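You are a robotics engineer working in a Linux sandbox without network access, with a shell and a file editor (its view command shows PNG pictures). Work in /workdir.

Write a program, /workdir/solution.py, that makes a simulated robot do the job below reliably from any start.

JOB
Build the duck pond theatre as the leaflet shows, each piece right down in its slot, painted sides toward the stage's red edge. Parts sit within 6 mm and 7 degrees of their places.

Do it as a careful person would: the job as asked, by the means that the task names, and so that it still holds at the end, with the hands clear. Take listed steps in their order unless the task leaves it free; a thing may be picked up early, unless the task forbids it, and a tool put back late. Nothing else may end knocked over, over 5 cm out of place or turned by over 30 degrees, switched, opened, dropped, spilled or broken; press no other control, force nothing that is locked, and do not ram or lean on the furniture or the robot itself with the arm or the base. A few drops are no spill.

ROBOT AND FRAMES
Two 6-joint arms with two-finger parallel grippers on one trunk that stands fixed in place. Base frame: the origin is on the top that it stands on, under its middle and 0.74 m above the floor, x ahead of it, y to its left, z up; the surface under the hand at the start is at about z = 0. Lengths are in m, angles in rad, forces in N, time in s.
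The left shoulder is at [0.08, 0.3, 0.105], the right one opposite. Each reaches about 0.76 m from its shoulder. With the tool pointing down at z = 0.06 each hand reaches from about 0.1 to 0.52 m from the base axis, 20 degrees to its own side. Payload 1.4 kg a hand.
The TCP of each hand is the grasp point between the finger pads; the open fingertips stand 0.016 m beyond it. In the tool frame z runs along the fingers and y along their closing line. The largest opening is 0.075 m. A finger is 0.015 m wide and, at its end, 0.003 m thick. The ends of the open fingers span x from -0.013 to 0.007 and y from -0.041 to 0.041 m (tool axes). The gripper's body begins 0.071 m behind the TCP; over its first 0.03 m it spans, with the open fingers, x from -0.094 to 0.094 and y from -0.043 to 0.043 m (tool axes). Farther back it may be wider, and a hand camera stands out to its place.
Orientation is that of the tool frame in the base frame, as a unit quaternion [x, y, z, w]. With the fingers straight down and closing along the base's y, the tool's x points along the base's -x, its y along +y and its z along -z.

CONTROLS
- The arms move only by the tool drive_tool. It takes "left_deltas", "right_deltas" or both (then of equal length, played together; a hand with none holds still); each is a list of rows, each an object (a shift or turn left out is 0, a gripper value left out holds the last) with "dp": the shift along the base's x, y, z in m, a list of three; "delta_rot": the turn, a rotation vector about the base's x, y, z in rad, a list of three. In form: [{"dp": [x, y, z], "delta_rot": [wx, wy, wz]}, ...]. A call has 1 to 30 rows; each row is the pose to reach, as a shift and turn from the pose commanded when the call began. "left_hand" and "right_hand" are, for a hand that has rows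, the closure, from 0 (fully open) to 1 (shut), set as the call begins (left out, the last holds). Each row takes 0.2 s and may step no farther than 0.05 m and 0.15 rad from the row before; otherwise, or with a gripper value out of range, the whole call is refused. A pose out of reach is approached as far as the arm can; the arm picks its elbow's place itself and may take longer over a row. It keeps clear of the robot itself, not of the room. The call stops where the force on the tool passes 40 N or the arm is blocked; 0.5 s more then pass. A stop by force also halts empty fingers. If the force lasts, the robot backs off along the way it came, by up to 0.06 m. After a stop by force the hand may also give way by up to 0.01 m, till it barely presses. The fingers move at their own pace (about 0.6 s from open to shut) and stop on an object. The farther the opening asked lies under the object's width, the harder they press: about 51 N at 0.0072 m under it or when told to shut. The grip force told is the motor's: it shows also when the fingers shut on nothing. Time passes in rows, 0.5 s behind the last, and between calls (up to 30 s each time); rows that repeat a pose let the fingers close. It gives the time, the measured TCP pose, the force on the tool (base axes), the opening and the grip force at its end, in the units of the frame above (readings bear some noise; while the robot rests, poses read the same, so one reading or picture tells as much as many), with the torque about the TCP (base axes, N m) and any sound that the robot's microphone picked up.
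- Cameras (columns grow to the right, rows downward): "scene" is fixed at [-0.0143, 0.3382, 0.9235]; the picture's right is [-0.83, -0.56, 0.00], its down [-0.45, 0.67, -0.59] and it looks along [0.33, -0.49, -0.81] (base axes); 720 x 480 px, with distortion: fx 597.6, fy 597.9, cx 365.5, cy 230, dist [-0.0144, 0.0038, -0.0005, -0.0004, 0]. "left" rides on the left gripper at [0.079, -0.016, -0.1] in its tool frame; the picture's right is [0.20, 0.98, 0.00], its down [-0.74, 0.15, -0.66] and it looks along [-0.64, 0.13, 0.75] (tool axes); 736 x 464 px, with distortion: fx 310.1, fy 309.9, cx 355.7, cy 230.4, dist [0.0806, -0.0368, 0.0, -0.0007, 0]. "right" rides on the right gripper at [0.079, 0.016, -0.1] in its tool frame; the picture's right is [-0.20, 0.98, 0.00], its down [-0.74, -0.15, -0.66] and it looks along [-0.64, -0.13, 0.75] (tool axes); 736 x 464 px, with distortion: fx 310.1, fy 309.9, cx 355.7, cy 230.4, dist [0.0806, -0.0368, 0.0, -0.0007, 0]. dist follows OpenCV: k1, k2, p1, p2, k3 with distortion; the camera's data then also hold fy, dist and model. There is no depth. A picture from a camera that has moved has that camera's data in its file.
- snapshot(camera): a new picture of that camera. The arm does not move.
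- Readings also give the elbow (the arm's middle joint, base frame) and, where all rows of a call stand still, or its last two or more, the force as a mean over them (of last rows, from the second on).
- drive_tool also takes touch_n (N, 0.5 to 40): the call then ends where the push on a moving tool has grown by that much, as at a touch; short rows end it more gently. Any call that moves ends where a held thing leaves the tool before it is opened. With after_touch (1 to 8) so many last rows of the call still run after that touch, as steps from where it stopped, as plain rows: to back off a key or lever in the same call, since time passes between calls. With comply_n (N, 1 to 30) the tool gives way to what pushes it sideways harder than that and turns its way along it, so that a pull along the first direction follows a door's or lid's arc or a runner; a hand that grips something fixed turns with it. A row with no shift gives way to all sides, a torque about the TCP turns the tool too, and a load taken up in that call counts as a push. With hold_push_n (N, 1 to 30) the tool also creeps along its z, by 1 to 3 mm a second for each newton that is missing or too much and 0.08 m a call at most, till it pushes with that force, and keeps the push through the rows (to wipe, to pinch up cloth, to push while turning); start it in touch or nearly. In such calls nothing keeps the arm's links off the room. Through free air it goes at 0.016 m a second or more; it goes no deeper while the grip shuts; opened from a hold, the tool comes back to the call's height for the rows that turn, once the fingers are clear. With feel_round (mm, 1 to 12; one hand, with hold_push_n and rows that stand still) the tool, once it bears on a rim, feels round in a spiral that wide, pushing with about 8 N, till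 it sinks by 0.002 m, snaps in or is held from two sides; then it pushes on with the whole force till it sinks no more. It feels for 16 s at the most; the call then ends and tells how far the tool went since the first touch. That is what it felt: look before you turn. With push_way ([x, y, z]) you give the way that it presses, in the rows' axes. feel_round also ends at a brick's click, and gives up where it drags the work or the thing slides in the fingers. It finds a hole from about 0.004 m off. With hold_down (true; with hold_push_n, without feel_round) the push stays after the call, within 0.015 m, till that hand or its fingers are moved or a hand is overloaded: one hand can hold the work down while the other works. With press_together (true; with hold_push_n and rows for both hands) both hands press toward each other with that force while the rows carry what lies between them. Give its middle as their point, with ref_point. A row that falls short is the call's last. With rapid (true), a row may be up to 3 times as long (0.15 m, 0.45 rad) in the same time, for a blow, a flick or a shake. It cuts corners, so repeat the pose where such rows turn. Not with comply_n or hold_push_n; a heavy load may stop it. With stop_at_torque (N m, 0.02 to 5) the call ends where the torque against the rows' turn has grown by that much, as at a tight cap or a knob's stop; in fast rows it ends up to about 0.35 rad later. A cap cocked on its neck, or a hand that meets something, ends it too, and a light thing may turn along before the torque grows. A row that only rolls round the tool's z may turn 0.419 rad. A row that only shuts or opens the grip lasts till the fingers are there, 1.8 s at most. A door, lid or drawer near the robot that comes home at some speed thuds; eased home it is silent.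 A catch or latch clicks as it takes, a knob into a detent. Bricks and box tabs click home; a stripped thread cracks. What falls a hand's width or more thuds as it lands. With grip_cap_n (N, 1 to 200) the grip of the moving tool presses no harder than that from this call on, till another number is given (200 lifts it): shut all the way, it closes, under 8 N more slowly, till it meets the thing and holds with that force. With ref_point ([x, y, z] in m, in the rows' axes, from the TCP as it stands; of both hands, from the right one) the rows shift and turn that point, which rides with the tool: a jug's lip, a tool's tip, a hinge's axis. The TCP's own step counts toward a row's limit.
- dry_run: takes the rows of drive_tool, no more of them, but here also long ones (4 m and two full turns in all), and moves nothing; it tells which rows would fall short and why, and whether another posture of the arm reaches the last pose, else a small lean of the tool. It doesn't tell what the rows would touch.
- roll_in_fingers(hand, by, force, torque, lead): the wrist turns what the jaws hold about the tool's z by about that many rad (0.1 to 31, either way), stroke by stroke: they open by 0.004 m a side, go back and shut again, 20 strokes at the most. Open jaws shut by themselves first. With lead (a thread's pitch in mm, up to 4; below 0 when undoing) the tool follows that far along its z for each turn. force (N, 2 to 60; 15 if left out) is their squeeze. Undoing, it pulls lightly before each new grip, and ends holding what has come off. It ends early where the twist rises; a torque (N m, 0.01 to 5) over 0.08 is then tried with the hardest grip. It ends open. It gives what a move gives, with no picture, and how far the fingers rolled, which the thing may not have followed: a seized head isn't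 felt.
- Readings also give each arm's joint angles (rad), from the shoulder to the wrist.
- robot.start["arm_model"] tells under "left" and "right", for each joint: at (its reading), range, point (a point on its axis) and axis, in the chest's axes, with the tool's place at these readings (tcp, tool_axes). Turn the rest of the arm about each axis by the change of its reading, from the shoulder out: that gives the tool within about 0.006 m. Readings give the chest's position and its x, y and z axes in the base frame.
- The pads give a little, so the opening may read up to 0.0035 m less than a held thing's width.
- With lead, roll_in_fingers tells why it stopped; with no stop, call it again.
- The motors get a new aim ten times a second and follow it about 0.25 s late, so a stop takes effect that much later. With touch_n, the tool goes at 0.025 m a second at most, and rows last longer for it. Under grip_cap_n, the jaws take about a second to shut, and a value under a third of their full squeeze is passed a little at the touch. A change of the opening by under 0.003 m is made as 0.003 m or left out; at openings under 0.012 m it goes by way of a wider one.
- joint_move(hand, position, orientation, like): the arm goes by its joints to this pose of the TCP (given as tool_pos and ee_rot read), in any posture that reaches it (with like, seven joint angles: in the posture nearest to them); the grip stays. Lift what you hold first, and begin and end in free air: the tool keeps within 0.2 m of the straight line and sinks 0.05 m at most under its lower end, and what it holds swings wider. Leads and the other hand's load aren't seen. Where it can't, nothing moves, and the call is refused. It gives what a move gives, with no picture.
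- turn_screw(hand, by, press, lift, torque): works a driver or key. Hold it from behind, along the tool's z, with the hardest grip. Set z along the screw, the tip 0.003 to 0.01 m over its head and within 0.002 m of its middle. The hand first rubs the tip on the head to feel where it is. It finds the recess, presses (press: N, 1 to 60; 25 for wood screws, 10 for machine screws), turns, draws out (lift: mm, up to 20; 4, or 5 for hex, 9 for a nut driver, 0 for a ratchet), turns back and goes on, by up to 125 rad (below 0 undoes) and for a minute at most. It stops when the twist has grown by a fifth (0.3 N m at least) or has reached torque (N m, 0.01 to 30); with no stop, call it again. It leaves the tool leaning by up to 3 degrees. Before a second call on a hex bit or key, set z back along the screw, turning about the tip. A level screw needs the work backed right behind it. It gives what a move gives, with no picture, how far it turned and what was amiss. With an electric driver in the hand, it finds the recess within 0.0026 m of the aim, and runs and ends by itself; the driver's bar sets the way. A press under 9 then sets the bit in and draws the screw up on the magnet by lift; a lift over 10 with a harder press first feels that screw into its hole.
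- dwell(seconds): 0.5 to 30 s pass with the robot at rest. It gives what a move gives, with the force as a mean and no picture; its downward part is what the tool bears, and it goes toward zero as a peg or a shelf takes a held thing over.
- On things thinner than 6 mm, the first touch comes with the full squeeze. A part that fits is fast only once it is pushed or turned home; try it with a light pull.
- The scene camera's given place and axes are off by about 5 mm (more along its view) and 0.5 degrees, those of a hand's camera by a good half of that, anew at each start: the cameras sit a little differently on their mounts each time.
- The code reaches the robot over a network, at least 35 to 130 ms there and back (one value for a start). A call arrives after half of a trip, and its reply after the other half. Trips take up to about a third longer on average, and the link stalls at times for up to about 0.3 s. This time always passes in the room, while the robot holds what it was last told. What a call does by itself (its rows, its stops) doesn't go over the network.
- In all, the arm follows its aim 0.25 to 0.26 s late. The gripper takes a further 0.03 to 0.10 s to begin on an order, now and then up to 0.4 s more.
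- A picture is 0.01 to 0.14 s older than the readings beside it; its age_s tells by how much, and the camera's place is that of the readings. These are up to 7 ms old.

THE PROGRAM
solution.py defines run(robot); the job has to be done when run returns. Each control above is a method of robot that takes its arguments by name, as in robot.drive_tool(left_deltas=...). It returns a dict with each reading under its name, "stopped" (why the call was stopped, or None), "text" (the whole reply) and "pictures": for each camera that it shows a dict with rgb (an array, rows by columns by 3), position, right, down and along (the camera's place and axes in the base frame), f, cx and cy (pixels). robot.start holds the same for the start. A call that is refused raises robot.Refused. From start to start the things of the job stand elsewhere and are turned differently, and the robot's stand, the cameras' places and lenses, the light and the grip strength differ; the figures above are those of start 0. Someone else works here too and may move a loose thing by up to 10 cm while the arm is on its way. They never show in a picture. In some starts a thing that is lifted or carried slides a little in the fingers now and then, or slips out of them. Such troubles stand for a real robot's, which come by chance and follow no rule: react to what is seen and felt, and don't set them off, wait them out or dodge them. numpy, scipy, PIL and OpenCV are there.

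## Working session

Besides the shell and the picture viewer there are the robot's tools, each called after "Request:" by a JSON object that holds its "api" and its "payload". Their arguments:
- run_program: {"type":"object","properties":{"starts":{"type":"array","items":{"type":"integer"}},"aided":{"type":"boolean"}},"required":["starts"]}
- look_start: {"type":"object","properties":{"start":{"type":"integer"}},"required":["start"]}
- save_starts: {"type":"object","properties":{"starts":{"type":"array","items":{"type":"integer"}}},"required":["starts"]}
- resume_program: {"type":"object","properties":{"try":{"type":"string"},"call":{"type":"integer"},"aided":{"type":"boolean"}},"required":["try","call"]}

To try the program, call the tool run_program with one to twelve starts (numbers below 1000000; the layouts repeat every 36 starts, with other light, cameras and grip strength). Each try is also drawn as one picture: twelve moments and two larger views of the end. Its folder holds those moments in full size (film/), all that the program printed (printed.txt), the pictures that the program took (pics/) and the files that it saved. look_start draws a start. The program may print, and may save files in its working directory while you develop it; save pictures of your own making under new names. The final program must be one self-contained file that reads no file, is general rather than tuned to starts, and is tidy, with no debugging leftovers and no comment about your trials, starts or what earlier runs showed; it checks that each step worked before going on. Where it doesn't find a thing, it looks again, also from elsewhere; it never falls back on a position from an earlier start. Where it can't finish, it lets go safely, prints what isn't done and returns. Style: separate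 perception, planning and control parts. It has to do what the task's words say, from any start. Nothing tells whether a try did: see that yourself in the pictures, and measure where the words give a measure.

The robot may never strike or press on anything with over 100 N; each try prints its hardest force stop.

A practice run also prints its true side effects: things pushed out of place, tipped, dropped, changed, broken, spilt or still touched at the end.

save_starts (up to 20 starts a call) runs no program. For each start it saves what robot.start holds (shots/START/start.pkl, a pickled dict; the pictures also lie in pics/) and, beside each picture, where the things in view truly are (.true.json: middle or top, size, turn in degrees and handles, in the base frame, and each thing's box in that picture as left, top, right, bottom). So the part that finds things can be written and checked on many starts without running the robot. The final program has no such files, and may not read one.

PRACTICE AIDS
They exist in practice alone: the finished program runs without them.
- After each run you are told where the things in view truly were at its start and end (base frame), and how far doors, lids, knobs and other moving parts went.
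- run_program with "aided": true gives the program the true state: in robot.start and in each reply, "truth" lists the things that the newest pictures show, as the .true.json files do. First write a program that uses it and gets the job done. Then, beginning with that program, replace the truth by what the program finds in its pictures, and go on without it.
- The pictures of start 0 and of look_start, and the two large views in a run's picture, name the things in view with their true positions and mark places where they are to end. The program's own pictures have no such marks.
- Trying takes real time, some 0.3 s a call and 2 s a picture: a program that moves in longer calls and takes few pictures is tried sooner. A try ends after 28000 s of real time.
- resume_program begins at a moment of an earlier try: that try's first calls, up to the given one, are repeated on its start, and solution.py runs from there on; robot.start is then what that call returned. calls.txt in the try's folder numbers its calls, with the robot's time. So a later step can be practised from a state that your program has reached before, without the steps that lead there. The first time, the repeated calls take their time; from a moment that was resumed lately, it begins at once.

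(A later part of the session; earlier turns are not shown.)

```bash
cd /workdir; for r in 020 021 027; do for d in runs/${r}_start*; do echo -n "$d: "; awk '/^== /{name=$3" "$4} /plunged/{n[name]++} /failed/{f++} END{for(k in n) if(n[k]>1) printf "%s=%d, ",k,n[k]; print ""}' $d/full.txt | sed 's/ t=[0-9]*//g'; done; done; awk '/== .* arch/{p=1} p' runs/028_start514/full.txt | awk '/\[247\]/{p=1} p' | grep -v "settle" | cut -c1-230 | head -70
```

```text
runs/020_start118: sun=2, arch=2, 
runs/020_start154: sun=2, 
runs/020_start42: sun=2, 
runs/020_start43: sun=2, 
runs/020_start45: arch=6, sun=2, 
runs/020_start51: sun=2, 
runs/020_start52: sun=2, 
runs/020_start57: sun=2, 
runs/020_start78: sun=2, 
runs/020_start82: sun=2, 
runs/020_start87: 
runs/020_start88: sun=2, 
runs/021_start109: sun=2, 
runs/021_start110: sun=2, 
runs/021_start111: sun=2, 
runs/021_start112: sun=2, 
runs/021_start190: sun=2, 
runs/021_start226: 
runs/021_start262: sun=2, 
runs/021_start298: sun=2, 
runs/027_start226: sun=2, 
runs/027_start334: arch=3, sun=2, 
runs/027_start370: sun=2, 
runs/027_start406: sun=2, 
runs/027_start442: sun=2, 
runs/027_start500013: sun=2, sky=2, 
runs/027_start500024: sun=2, 
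runs/027_start500030: sun=2, 
runs/027_start500035: sun=2, 
runs/027_start500087: sun=2, 
  [247] shut [-0.7 -1.3  0.7  2.5 -3.3  7.2] 0.0119 0.013000000000000001
== [250] arch t=701 cpu=180
    look 253 right b:692/0.98 stage:310/0.82 arch:446/0.89 left :97/0.92 right:177/0.92 [ -0.  0.3 -0.7 -7.4 -15.4  0.3] [ 0.1 -0.1 0.1 0.8 0.  0.3] [-1. -3.4 -8.7 29.6 10.1 1.1] [-0. -0.  0.  0.1 0.2 -1.5] [-0.1 0. -0.1 4.1 2.1 -
    look 254 left b:244/0.97 stage:3/1.00 arch:136/0.81 left :0/0.00 right:100/0.95 [ 0.4 -0.3 0.2 0.2 -4.7 2. ] [-0. -0. -0.  0. -0. -0.1] [ 0.9 0.6 -0.2 1.8 -7.9 1.5] [ 0. -0. -0.  0.  0.2 -0. ] [-0.2 0.  0. -0.3 -0.9 -1.9]
    look 254 left b:242/0.97 stage:3/1.00 arch:130/0.87 left :0/0.00 right:100/0.95 J:arch [ 0.5 -0.1 0.3 0.5 -4.9 1.4] [-0.  0. -0.  0. -0. -0.1] [ 1.1 2.7 -0.6 12.2 -7.2 3.4] [ 0. -0. -0.  0.  0.2 0. ] [-0.2 -0.  0. -0.3 -0.9 -2
    look 254 left b:245/0.97 stage:3/1.00 arch:126/0.88 left :0/0.00 right:101/0.96 J:arch [ 0.4 -0.1 0.3 0.5 -4.8 1.5] [-0.  0. -0.  0. -0. -0.1] [ 1.  9.7 -0.2 -1.4 -7.4 2.8] [ 0. -0. -0.  0.  0.2 0. ] [-0.2 0.  0. -0.3 -0.9 -2.
  [254] jolted arch
    look 255 right b:691/0.99 stage:315/0.83 arch:426/0.68 left :97/0.93 right:176/0.93 [-0.2 0.3 -0.3 -1. -1.1 -0.2] [ 0.1 -0.1 0.1 0.7 0.1 0.2] [-0. -1.6 0.  1.7 0.4 -0.1] [ 0. -0. -0.1 -0.1 -0. -1.2] [-0.  0.1 -0.  1.  0.2 -0. 
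    look 255 right b:691/0.99 stage:315/0.83 arch:426/0.68 left :97/0.93 right:176/0.93 J:arch [-0.2 0.3 -0.3 -1. -1.1 -0.2] [ 0.1 -0.1 0.1 0.7 0.1 0.2] [-0. -1.5 0.  1.7 0.4 -0.2] [ 0. -0. -0.1 -0.1 -0. -1.3] [-0.  0.1 -0.  1.  0
    look 255 right b:691/0.99 stage:315/0.83 arch:425/0.68 left :97/0.93 right:176/0.93 J:arch [-0.2 0.3 -0.3 -1. -1.1 -0.2] [ 0.1 -0.1 0.1 0.7 0.1 0.2] [-0.1 -1.5 0.  1.6 0.4 -0.2] [ 0. -0. -0.1 -0.1 -0. -1.3] [-0.  0.1 -0.  1.  
    look 257 right b:692/0.98 stage:323/0.83 arch:450/0.66 left :103/0.88 right:167/0.51 [-0.1 0.2 -0.2 -0.6 -0.7 0.2] [ 0.1 -0.1 0.1 0.6 0.  0.2] [-0.4 -1.4 -1.2 -0.5 3.3 -4.5] [ 0.  0. -0.1 -0.1 -0.4 -1.5] [ 0.1 -1.  0.  3.5 23.
    look 257 right b:692/0.98 stage:324/0.83 arch:452/0.66 left :103/0.89 right:168/0.94 J:right [-0.1 0.2 -0.2 -0.6 -0.7 0.2] [ 0.1 -0.1 0.1 0.7 0.1 0.2] [-0.4 -1.4 -1.2 -0.5 3.3 -4.7] [ 0. -0. -0.1 -0.1 -0.2 -1.7] [-0.4 -0.3 1. 
    look 257 right b:692/0.98 stage:323/0.83 arch:466/0.90 left :102/0.89 right:167/0.49 J:arch [-0.1 0.2 -0.2 -0.6 -0.7 0.2] [ 0.1 -0.1 0.1 0.6 0.  0.2] [-0.6 -7.6 -1.2 2.2 5.2 -1.2] [ 0.  0. -0.1 -0. -0.4 -1.7] [ 0.1 -1.  0.  3.
    look 257 right b:692/0.98 stage:322/0.83 arch:465/0.90 left :102/0.90 right:167/0.50 J:arch [-0.1 0.2 -0.2 -0.6 -0.7 0.2] [ 0.1 -0.1 0.1 0.6 0.  0.2] [-0.6 -7.7 -1.1 2.3 5.2 -1.2] [ 0.  0. -0.1 -0. -0.4 -1.6] [ 0.1 -1.  0.  3.
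  [257] jolted right pillar
    look 258 left b:243/0.99 stage:10/1.00 arch:124/0.90 left :0/0.00 right:94/0.95 [ 0.2 -0.3 -0.8 1.1 -2.  1.3] [-0.  0.  0. -0. -0.1 -0.1] [ 0.5 0.3 -0.  2.4 -5.  3.9] [-0.  0.  0. -0.  0.2 0. ] [ 0.  0.  0.1 0.5 -1.1 0.5]
    look 260 left b:242/0.99 stage:3/1.00 arch:124/0.86 left :0/0.00 right:98/0.84 [-0.2 -0.1 -0.1 -0.1 2. -4.2] [-0. 0. -0. 0. -0. -0.] [-0.6 -0.2 -0. -0.3 0.8 -3. ] [-0. 0. 0. -0. -0. 0.] [-0.  0.  0.2 1.3 -4.3 -0.9]
    look 262 left b:243/0.98 stage:2/1.00 arch:124/0.88 left :0/0.00 right:92/0.82 [-0.2 0.1 0.2 -0.6 0.6 -1.5] [-0. -0. 0. -0. -0. -0.] [-0.3 -0.  0.3 -0.4 0.2 -0.8] [-0. 0. 0. -0. -0. 0.] [ 0.1 0.  0.1 0.6 -2.1 -0.5]
    look 264 left b:242/1.00 stage:9/1.00 arch:127/0.87 left :0/0.00 right:86/0.95 [-0.2 -0.1 0.1 -0.5 0.9 -2.7] [-0. -0.  0. -0. -0. -0.1] [-0.5 -0.1 0.1 -0.4 0.5 -1.8] [-0. -0. -0. 0. -0. 0.] [ 0.1 0.  0.  0.4 -1.2 -0.1]
    look 266 left b:242/0.99 stage:4/1.00 arch:125/0.85 left :0/0.00 right:88/0.89 [-0.2 0.  0.1 0.3 0.5 -0.5] [-0. -0. 0. -0. -0. -0.] [-0.3 0. -0.  0.1 0.3 0.3] [-0. -0. -0. 0. -0. 0.] [ 0.1 0.  0.  0.2 -0.6 -0.2]
    look 266 left b:243/0.99 stage:5/1.00 arch:126/0.86 left :0/0.00 right:88/0.91 J:arch [-0.2 0.  0.1 0.2 0.5 -0.5] [-0. -0. 0. -0. -0. -0.] [-0.2 0.3 -0.1 -0.2 0.3 0.2] [-0. -0. -0. 0. -0. 0.] [ 0.1 0.  0.  0.2 -0.6 -0.3]
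    look 266 left b:242/0.99 stage:5/1.00 arch:127/0.86 left :0/0.00 right:88/0.89 J:arch [-0.2 0.  0.1 0.2 0.4 -0.5] [-0. -0. 0. -0. -0. -0.] [-0.3 0.7 -0.1 -1.7 0.2 0.1] [-0. -0. -0. 0. -0. 0.] [ 0.1 0.  0.  0.2 -0.6 -0.3]
  [266] lined [ 0.3 -0.6 -0.1  7.5 14.5 -2.4] 4 [ 0.1 -0.1 -1.   2.1  1.1  0. ]
  [267] plunged [ 0.5 -1.2 10.1 -0.2 -1.2  9.1] 0
  [268] pushed [ 0.1  1.  11.   1.1  1.1 14.6]
    look 269 right b:690/0.99 stage:335/0.81 arch:444/0.66 left :112/0.87 right:176/0.39 [ 0.  0. -0. -1.1 -2.1 -0.2] [ 0. -0.1 0.1 0.2 -0. -3.9] [-0. -0.8 0.4 -5.3 1.1 -0.6] [ 0.5 0.4 0.1 -0.5 -1.4 -2.5] [-0.7 0.6 -0.4 -0.4 -0.5 
    look 269 right b:691/0.98 stage:336/0.79 arch:444/0.66 left :112/0.83 right:180/0.94 J:right [ 0.  0. -0.1 -1. -2.2 -0.2] [ 0.2 -0.2 0.1 0.4 -0.2 0.3] [-0. -0.8 0.4 -5.3 1.1 -0.5] [ 0.2 -0.1 0.1 -0.6 -1.4 0.5] [ 0.  -0.2 -1.1 
    look 269 right b:690/0.99 stage:336/0.82 arch:450/0.88 left :112/0.87 right:176/0.39 J:arch [ 0.  0. -0. -1.1 -2.1 -0.2] [ 0. -0.1 0.1 0.2 -0. -3.9] [-0. -7.3 0.6 -5.  3.6 -1.1] [ 0.4 0.4 0.1 -0.5 -1.5 -2.5] [-0.7 0.6 -0.4 -0.
    look 269 right b:690/0.98 stage:336/0.82 arch:450/0.88 left :112/0.90 right:176/0.39 J:arch [ 0.  0. -0. -1. -2.1 -0.2] [ 0. -0.1 0.1 0.2 -0. -4. ] [-0. -7.2 0.6 -4.9 3.6 -1.1] [ 0.5 0.4 0.1 -0.6 -1.4 -2.5] [-0.7 0.6 -0.4 -0.4
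  [269] jolted right pillar
    look 271 right b:634/0.97 stage:366/0.91 arch:307/0.66 left :146/0.91 right:174/0.94 [ 0.7 0.2 -0. -1.5 -6.2 -0.7] [ 0. -0.1 0.  0.4 -0.1 0.8] [ 0. -0. -0.1 3.  1. -0.9] [0. 0. 0.1 0.1 0.7 2.2] [ 0.2 -0. -0.3 -0.8 3.5 2.5]
    look 271 right b:635/0.97 stage:366/0.91 arch:318/0.89 left :143/0.93 right:174/0.94 J:arch [ 0.7 0.1 -0. -1.4 -6.3 -0.7] [ 0. -0.1 0.  0.4 -0.1 0.8] [ 0.1 -6.5 0.2 6.5 0.9 1.3] [0. 0. 0.1 0.1 0.6 2.2] [ 0.2 -0. -0.3 -0.8 3.5 
  [271] jolted arch
    look 272 right b:635/0.97 stage:367/0.92 arch:319/0.90 left :144/0.91 right:175/0.94 [ 0.  0.1 -0.2 -0.6 -0.8 -0.3] [-0. -0.  0.  0.4 -0.1 0.5] [ 0.  0.1 -0.2 0.4 1.7 0.5] [ 0.  0.2 0.1 -0.2 0.9 3.3] [ 0. -0.1 -0.  0.3 -0.3 -0
    look 273 left b:222/0.97 stage:0/0.00 arch:136/0.82 left :0/0.00 right:112/0.87 [ 0.2 0.1 -0.2 1.9 -1.  4.3] [ 0.  0.  0.  0. -0. -0.1] [ 0.6 0.7 -0.1 1.8 -2.3 2.4] [ 0.  0.  0.  0.  0. -0.1] [-0.2 -0.1 0.2 0.7 -2.3 -2.1]
    look 273 left b:219/0.98 stage:0/0.00 arch:133/0.90 left :0/0.00 right:112/0.87 J:arch [ 0.3 0.3 -0.1 2.1 -0.9 3.9] [ 0. 0. 0. -0. -0. -0.] [ 0.7 3. -0.4 13. -2.6 4.8] [ 0. -0. -0. 0. -0. -0.] [-0.2 -0.1 0.1 0.7 -2.2 -2.3]
  [273] jolted arch
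    look 274 right b:634/0.97 stage:367/0.91 arch:319/0.92 left :144/0.93 right:174/0.94 [-0.  0.1 -0.2 -0.4 -0.3 -0.2] [-0.  0.  0.  0.4 -0.  0.4] [ -0.  -2.1  0.1 -10.6  0.2 -0.3] [ 0.  0.1 0. -0. -0.2 1.2] [ 0. -0.  0.  0.2 -0.
    look 276 left b:236/0.98 stage:8/0.77 arch:132/0.83 left :0/0.00 right:102/0.96 [ 0.6 0. -0.2 0.2 -1.4 3.1] [-0.  0. -0.  0.1 -0.1 -0.2] [ 0.9 0.4 0.2 1.1 -1.  1.5] [-0.  0.  0.  0.  0. -0.1] [-0.  0. -0. -0.5 0.6 -0.2]
    look 276 left b:234/0.97 stage:6/1.00 arch:130/0.88 left :0/0.00 right:101/0.96 J:arch [ 0.7 0.2 0.  0.4 -1.2 2.8] [-0.  0. -0.  0.1 -0.1 -0.2] [ 1.  2.3 -0. 11.6 -0.9 3.2] [ 0. 0. 0. 0. -0. -0.] [-0.  0. -0. -0.5 0.7 -0.5]
  [276] jolted arch
    look 277 right b:633/0.97 stage:368/0.91 arch:320/0.87 left :141/0.28 right:169/0.94 [-0.  0.1 -0.1 -0.3 -0.2 -0.3] [-0. -0.  0.  0.5 0.1 0.3] [ -0.1 -2.1 -0.4 -10.6  0.3  0. ] [-0.1 0.2 0.  0.2 0.1 -0. ] [ 0. -0. -0.  0.4 -0.
    look 277 right b:634/0.97 stage:375/0.91 arch:320/0.88 left :145/0.93 right:169/0.94 J:left  [-0.  0.1 -0.1 -0.2 -0.2 -0.2] [-0. -0.  0.  0.5 0.  0.3] [ -0.1 -2.  -0.3 -10.4  0.3  0. ] [ -0.1 -0.  1.6 -56.7 -5.8 -1. ] [ 0. -0.
  [277] jolted left pillar
    look 279 left b:262/0.99 stage:22/0.74 arch:134/0.84 left :0/0.00 right:89/0.92 [ 0.2 -0.1 -0.3 0.2 -1.2 2. ] [-0.  0. -0.  0.1 -0.3 -0.6] [ 0.5 0.2 0.3 1.6 -1.2 0.8] [-0.  0.  0. -0.2 0.2 -0. ] [-0.  0.  0. -0. -0.1 0.4]
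    look 279 left b:264/0.99 stage:22/0.74 arch:129/0.91 left :0/0.00 right:88/0.93 J:arch [ 0.3 -0. -0.  0.6 -0.9 1.9] [-0.  0. -0.  0.2 -0.2 -0.6] [ 0.5 2.1 0.2 9.2 -1.1 2.1] [ 0. 0. -0. -0. 0. -0.] [-0.  0. -0. -0. -0.  0.1]
    look 279 left b:263/0.99 stage:22/0.74 arch:123/0.86 left :0/0.00 right:89/0.94 J:arch [ 0.3 -0. -0.  0.5 -0.9 1.9] [-0.  0. -0.  0.1 -0.2 -0.6] [ 0.5 6.3 0.2 2.6 -1.3 1.8] [ 0. 0. -0. -0. 0. -0.] [-0.  0. -0. -0. -0.  0.3]
    look 281 left b:262/0.98 stage:14/0.86 arch:133/0.84 left :0/0.00 right:92/0.95 [ 0.3 -0.1 0.3 -1.5 -1.4 1.8] [-0.  0. -0.  0.2 -0.2 -0.4] [ 0.5 -0.  0.6 -0.5 -1.5 0.5] [-0.  0.  0. -0.1 0.1 -0. ] [-0.1 0.  0.  0.1 -0.6 0.1]
    look 281 left b:263/0.98 stage:14/0.80 arch:130/0.89 left :0/0.00 right:92/0.95 J:arch [ 0.3 -0.1 0.4 -1.4 -1.3 1.6] [-0.  0. -0.  0.2 -0.2 -0.4] [ 0.5 1.5 0.5 3.7 -1.3 1.4] [-0. 0. 0. -0. 0. -0.] [-0.1 -0.  0.  0.1 -0.6 0.1]
    look 281 left b:263/0.98 stage:14/0.80 arch:128/0.91 left :0/0.00 right:92/0.95 J:arch [ 0.3 -0.1 0.4 -1.4 -1.3 1.6] [-0.  0. -0.  0.2 -0.2 -0.4] [ 0.5 1.6 0.5 4. -1.3 1.4] [-0. 0. 0. -0. 0. -0.] [-0.1 -0.  0.  0.1 -0.6 0.1]
    look 283 left b:265/0.99 stage:22/0.78 arch:134/0.85 left :0/0.00 right:91/0.95 [-0.3 -0.3 -0.5 1.4 1.4 -1.6] [-0.  0. -0.  0.1 -0.2 -0.5] [-0.5 -0.1 -0.6 2.1 0.8 -1.6] [-0. 0. 0. -0. 0. -0.] [-0.  0.  0. -0. -0.1 0.1]
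    look 283 left b:265/0.99 stage:22/0.78 arch:134/0.90 left :0/0.00 right:90/0.94 J:arch [-0.2 -0.2 -0.5 1.5 1.4 -1.7] [-0.  0. -0.  0.1 -0.2 -0.5] [-0.4 1.3 -0.9 8.9 0.9 -0.7] [ 0. 0. 0. -0. 0. -0.] [-0.  0.  0.  0. -0.1 0.1]
    look 283 left b:265/0.99 stage:22/0.78 arch:133/0.90 left :0/0.00 right:90/0.94 J:arch [-0.2 -0.2 -0.5 1.5 1.4 -1.7] [-0.  0. -0.  0.1 -0.2 -0.5] [-0.4 1.4 -0.9 8.6 0.8 -0.7] [ 0. 0. 0. -0. 0. -0.] [-0.  0.  0.  0. -0.1 0. ]
    look 285 left b:258/0.98 stage:3/1.00 arch:134/0.87 left :0/0.00 right:94/0.96 [ 0.1 0.1 -0.1 0.7 0.3 0. ] [-0.  0. -0.  0.1 -0. -0.1] [ 0.  0.2 -0.2 1.2 0.  0.1] [-0. 0. 0. -0. -0. -0.] [-0.  0.  0.  0. -0.2 0.1]
  [285] lined [-0.4 -0.4  0.2  7.9 -4.8 -0.3] 5 [ 0.1 -0.1 -1.   2.1  1.1  0. ]
  [286] plunged [-0.5 -0.1 10.  -0.6 -0.1  8.1] 1
  [287] pushed [ 1.  -0.1 10.3  1.1 -0.  15.1]
    look 288 right b:632/0.97 stage:371/0.90 arch:308/0.89 left :136/0.72 right:176/0.93 [ 0. -0. -0. -0.5 -0.8 0.2] [-0. -0.1 0.  0.3 -0.1 1. ] [-0.3 -0.2 0.2 -5.3 1.5 -1. ] [-0.1 -0.5 -0.1 2. 37.1 4.2] [ 0.1 -0. -0.  0. -0.6 0.2
    look 289 left b:215/0.99 stage:1/1.00 arch:132/0.85 left :0/0.00 right:101/0.96 [ 0.  0.  0.1 -0.3 -1.1 0.5] [-0.  0. -0.  0. -0. -0.1] [ 0.2 0.3 0.  1.2 -1.4 0.2] [ 0.  0.  0.  0.1 -0. -0.1] [-0.  0.1 -0. -0.4 0.8 -0.4]
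    look 289 left b:213/0.99 stage:1/1.00 arch:130/0.89 left :0/0.00 right:99/0.97 J:arch [ 0.1 0.1 0.2 -0. -1.2 0.1] [ 0.  0. -0.  0. -0. -0.1] [ 0.3 1.8 -0.3 12.5 -1.9 2. ] [ 0. 0. -0. -0. 0. -0.] [-0.  0. -0. -0.4 0.7 -0.8]
    look 289 left b:213/0.99 stage:1/1.00 arch:123/0.87 left :0/0.00 right:100/0.97 J:arch [ 0.1 0.1 0.2 -0.1 -1.1 0.2] [-0.  0. -0.  0. -0. -0.1] [ 0.2 6.7 -0.3 3.4 -2.  1.3] [ 0. 0. -0. -0. 0. -0.] [-0.  0. -0. -0.4 0.8 -0.7]
    look 291 left b:203/0.99 stage:0/0.00 arch:132/0.83 left :0/0.00 right:103/0.94 [-0.  0. -0.  0.3 0.4 0.1] [-0.  0.  0. -0.  0. -0.1] [-0.  0.2 -0.  0.9 0.7 -0.3] [-0.  0.  0.  0. -0. -0.1] [-0.1 0. -0. -0.3 0.1 -1.1]
    look 291 left b:202/1.00 stage:0/0.00 arch:131/0.89 left :0/0.00 right:103/0.94 J:arch [ 0.  0.1 0.  0.4 0.3 -0.1] [-0.  0. -0. -0. -0. -0.1] [ 0.1 1.5 -0.4 14.8 -0.2 1.8] [-0. 0. 0. 0. -0. -0.] [-0.  0. -0. -0.3 0.1 -1.2]
    look 291 left b:202/1.00 stage:0/0.00 arch:131/0.88 left :0/0.00 right:103/0.94 J:arch [ 0.  0.1 0.  0.5 0.3 -0.1] [-0.  0. -0.  0.  0. -0.1] [ 0.1 1.5 -0.5 15. -0.3 1.8] [-0. 0. 0. 0. -0. -0.] [-0.1 0. -0. -0.3 0.1 -1.2]
    look 293 left b:202/0.99 stage:0/0.00 arch:131/0.84 left :0/0.00 right:104/0.93 [ 0.2 0.1 0. -0.1 0.  0.8] [-0.  0.  0.  0. -0. -0.1] [0.3 0.3 0. 0.6 0.1 0.7] [-0.  0.  0.  0. -0. -0.1] [-0.1 0. -0. -0.2 -0.2 -0.5]
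    look 293 left b:203/0.99 stage:0/0.00 arch:130/0.88 left :0/0.00 right:103/0.93 J:arch [0.3 0.2 0.1 0. 0. 0.6] [-0.  0.  0. -0.  0. -0.1] [ 0.4 1.5 -0.3 12.7 -0.6 2.4] [-0. 0. 0. 0. -0. -0.] [-0.1 0. -0. -0.1 -0.2 -0.6]
    look 293 left b:203/0.99 stage:0/0.00 arch:128/0.88 left :0/0.00 right:103/0.93 J:arch [ 0.3 0.2 0.1 -0.  0.  0.6] [-0.  0. -0. -0.  0. -0.1] [ 0.4 1.5 -0.3 12.8 -0.7 2.4] [-0. 0. 0. 0. -0. -0.] [-0.1 0. -0. -0.1 -0.2 -0.6]
    look 295 left b:201/0.99 stage:0/0.00 arch:133/0.85 left :0/0.00 right:100/0.92 [-0.3 -0.1 0.1 -0.2 0.4 -1.2] [-0. 0. -0. 0. -0. -0.] [-0.4 -0.  0.  0.5 0.2 -1. ] [-0. 0. 0. 0. -0. -0.] [-0.  0. -0. -0.2 -0. -0.2]
    look 295 left b:200/1.00 stage:0/0.00 arch:132/0.89 left :0/0.00 right:99/0.93 J:arch [-0.3 -0.1 0.1 -0.2 0.3 -1.4] [-0. 0. -0. -0. 0. -0.] [-0.3 0.9 -0.4 12.5 -0.4 0.5] [-0. 0. -0. 0. -0. -0.] [ 0.  0. -0. -0.1 -0. -0.2]
    look 295 left b:200/1.00 stage:0/0.00 arch:131/0.88 left :0/0.00 right:99/0.93 J:arch [-0.3 -0.1 0.1 -0.2 0.3 -1.4] [-0. 0. 0. -0. -0. -0.] [-0.3 0.9 -0.4 12.7 -0.4 0.5] [-0. 0. 0. 0. -0. -0.] [-0.  0. -0. -0.1 -0. -0.2]
```

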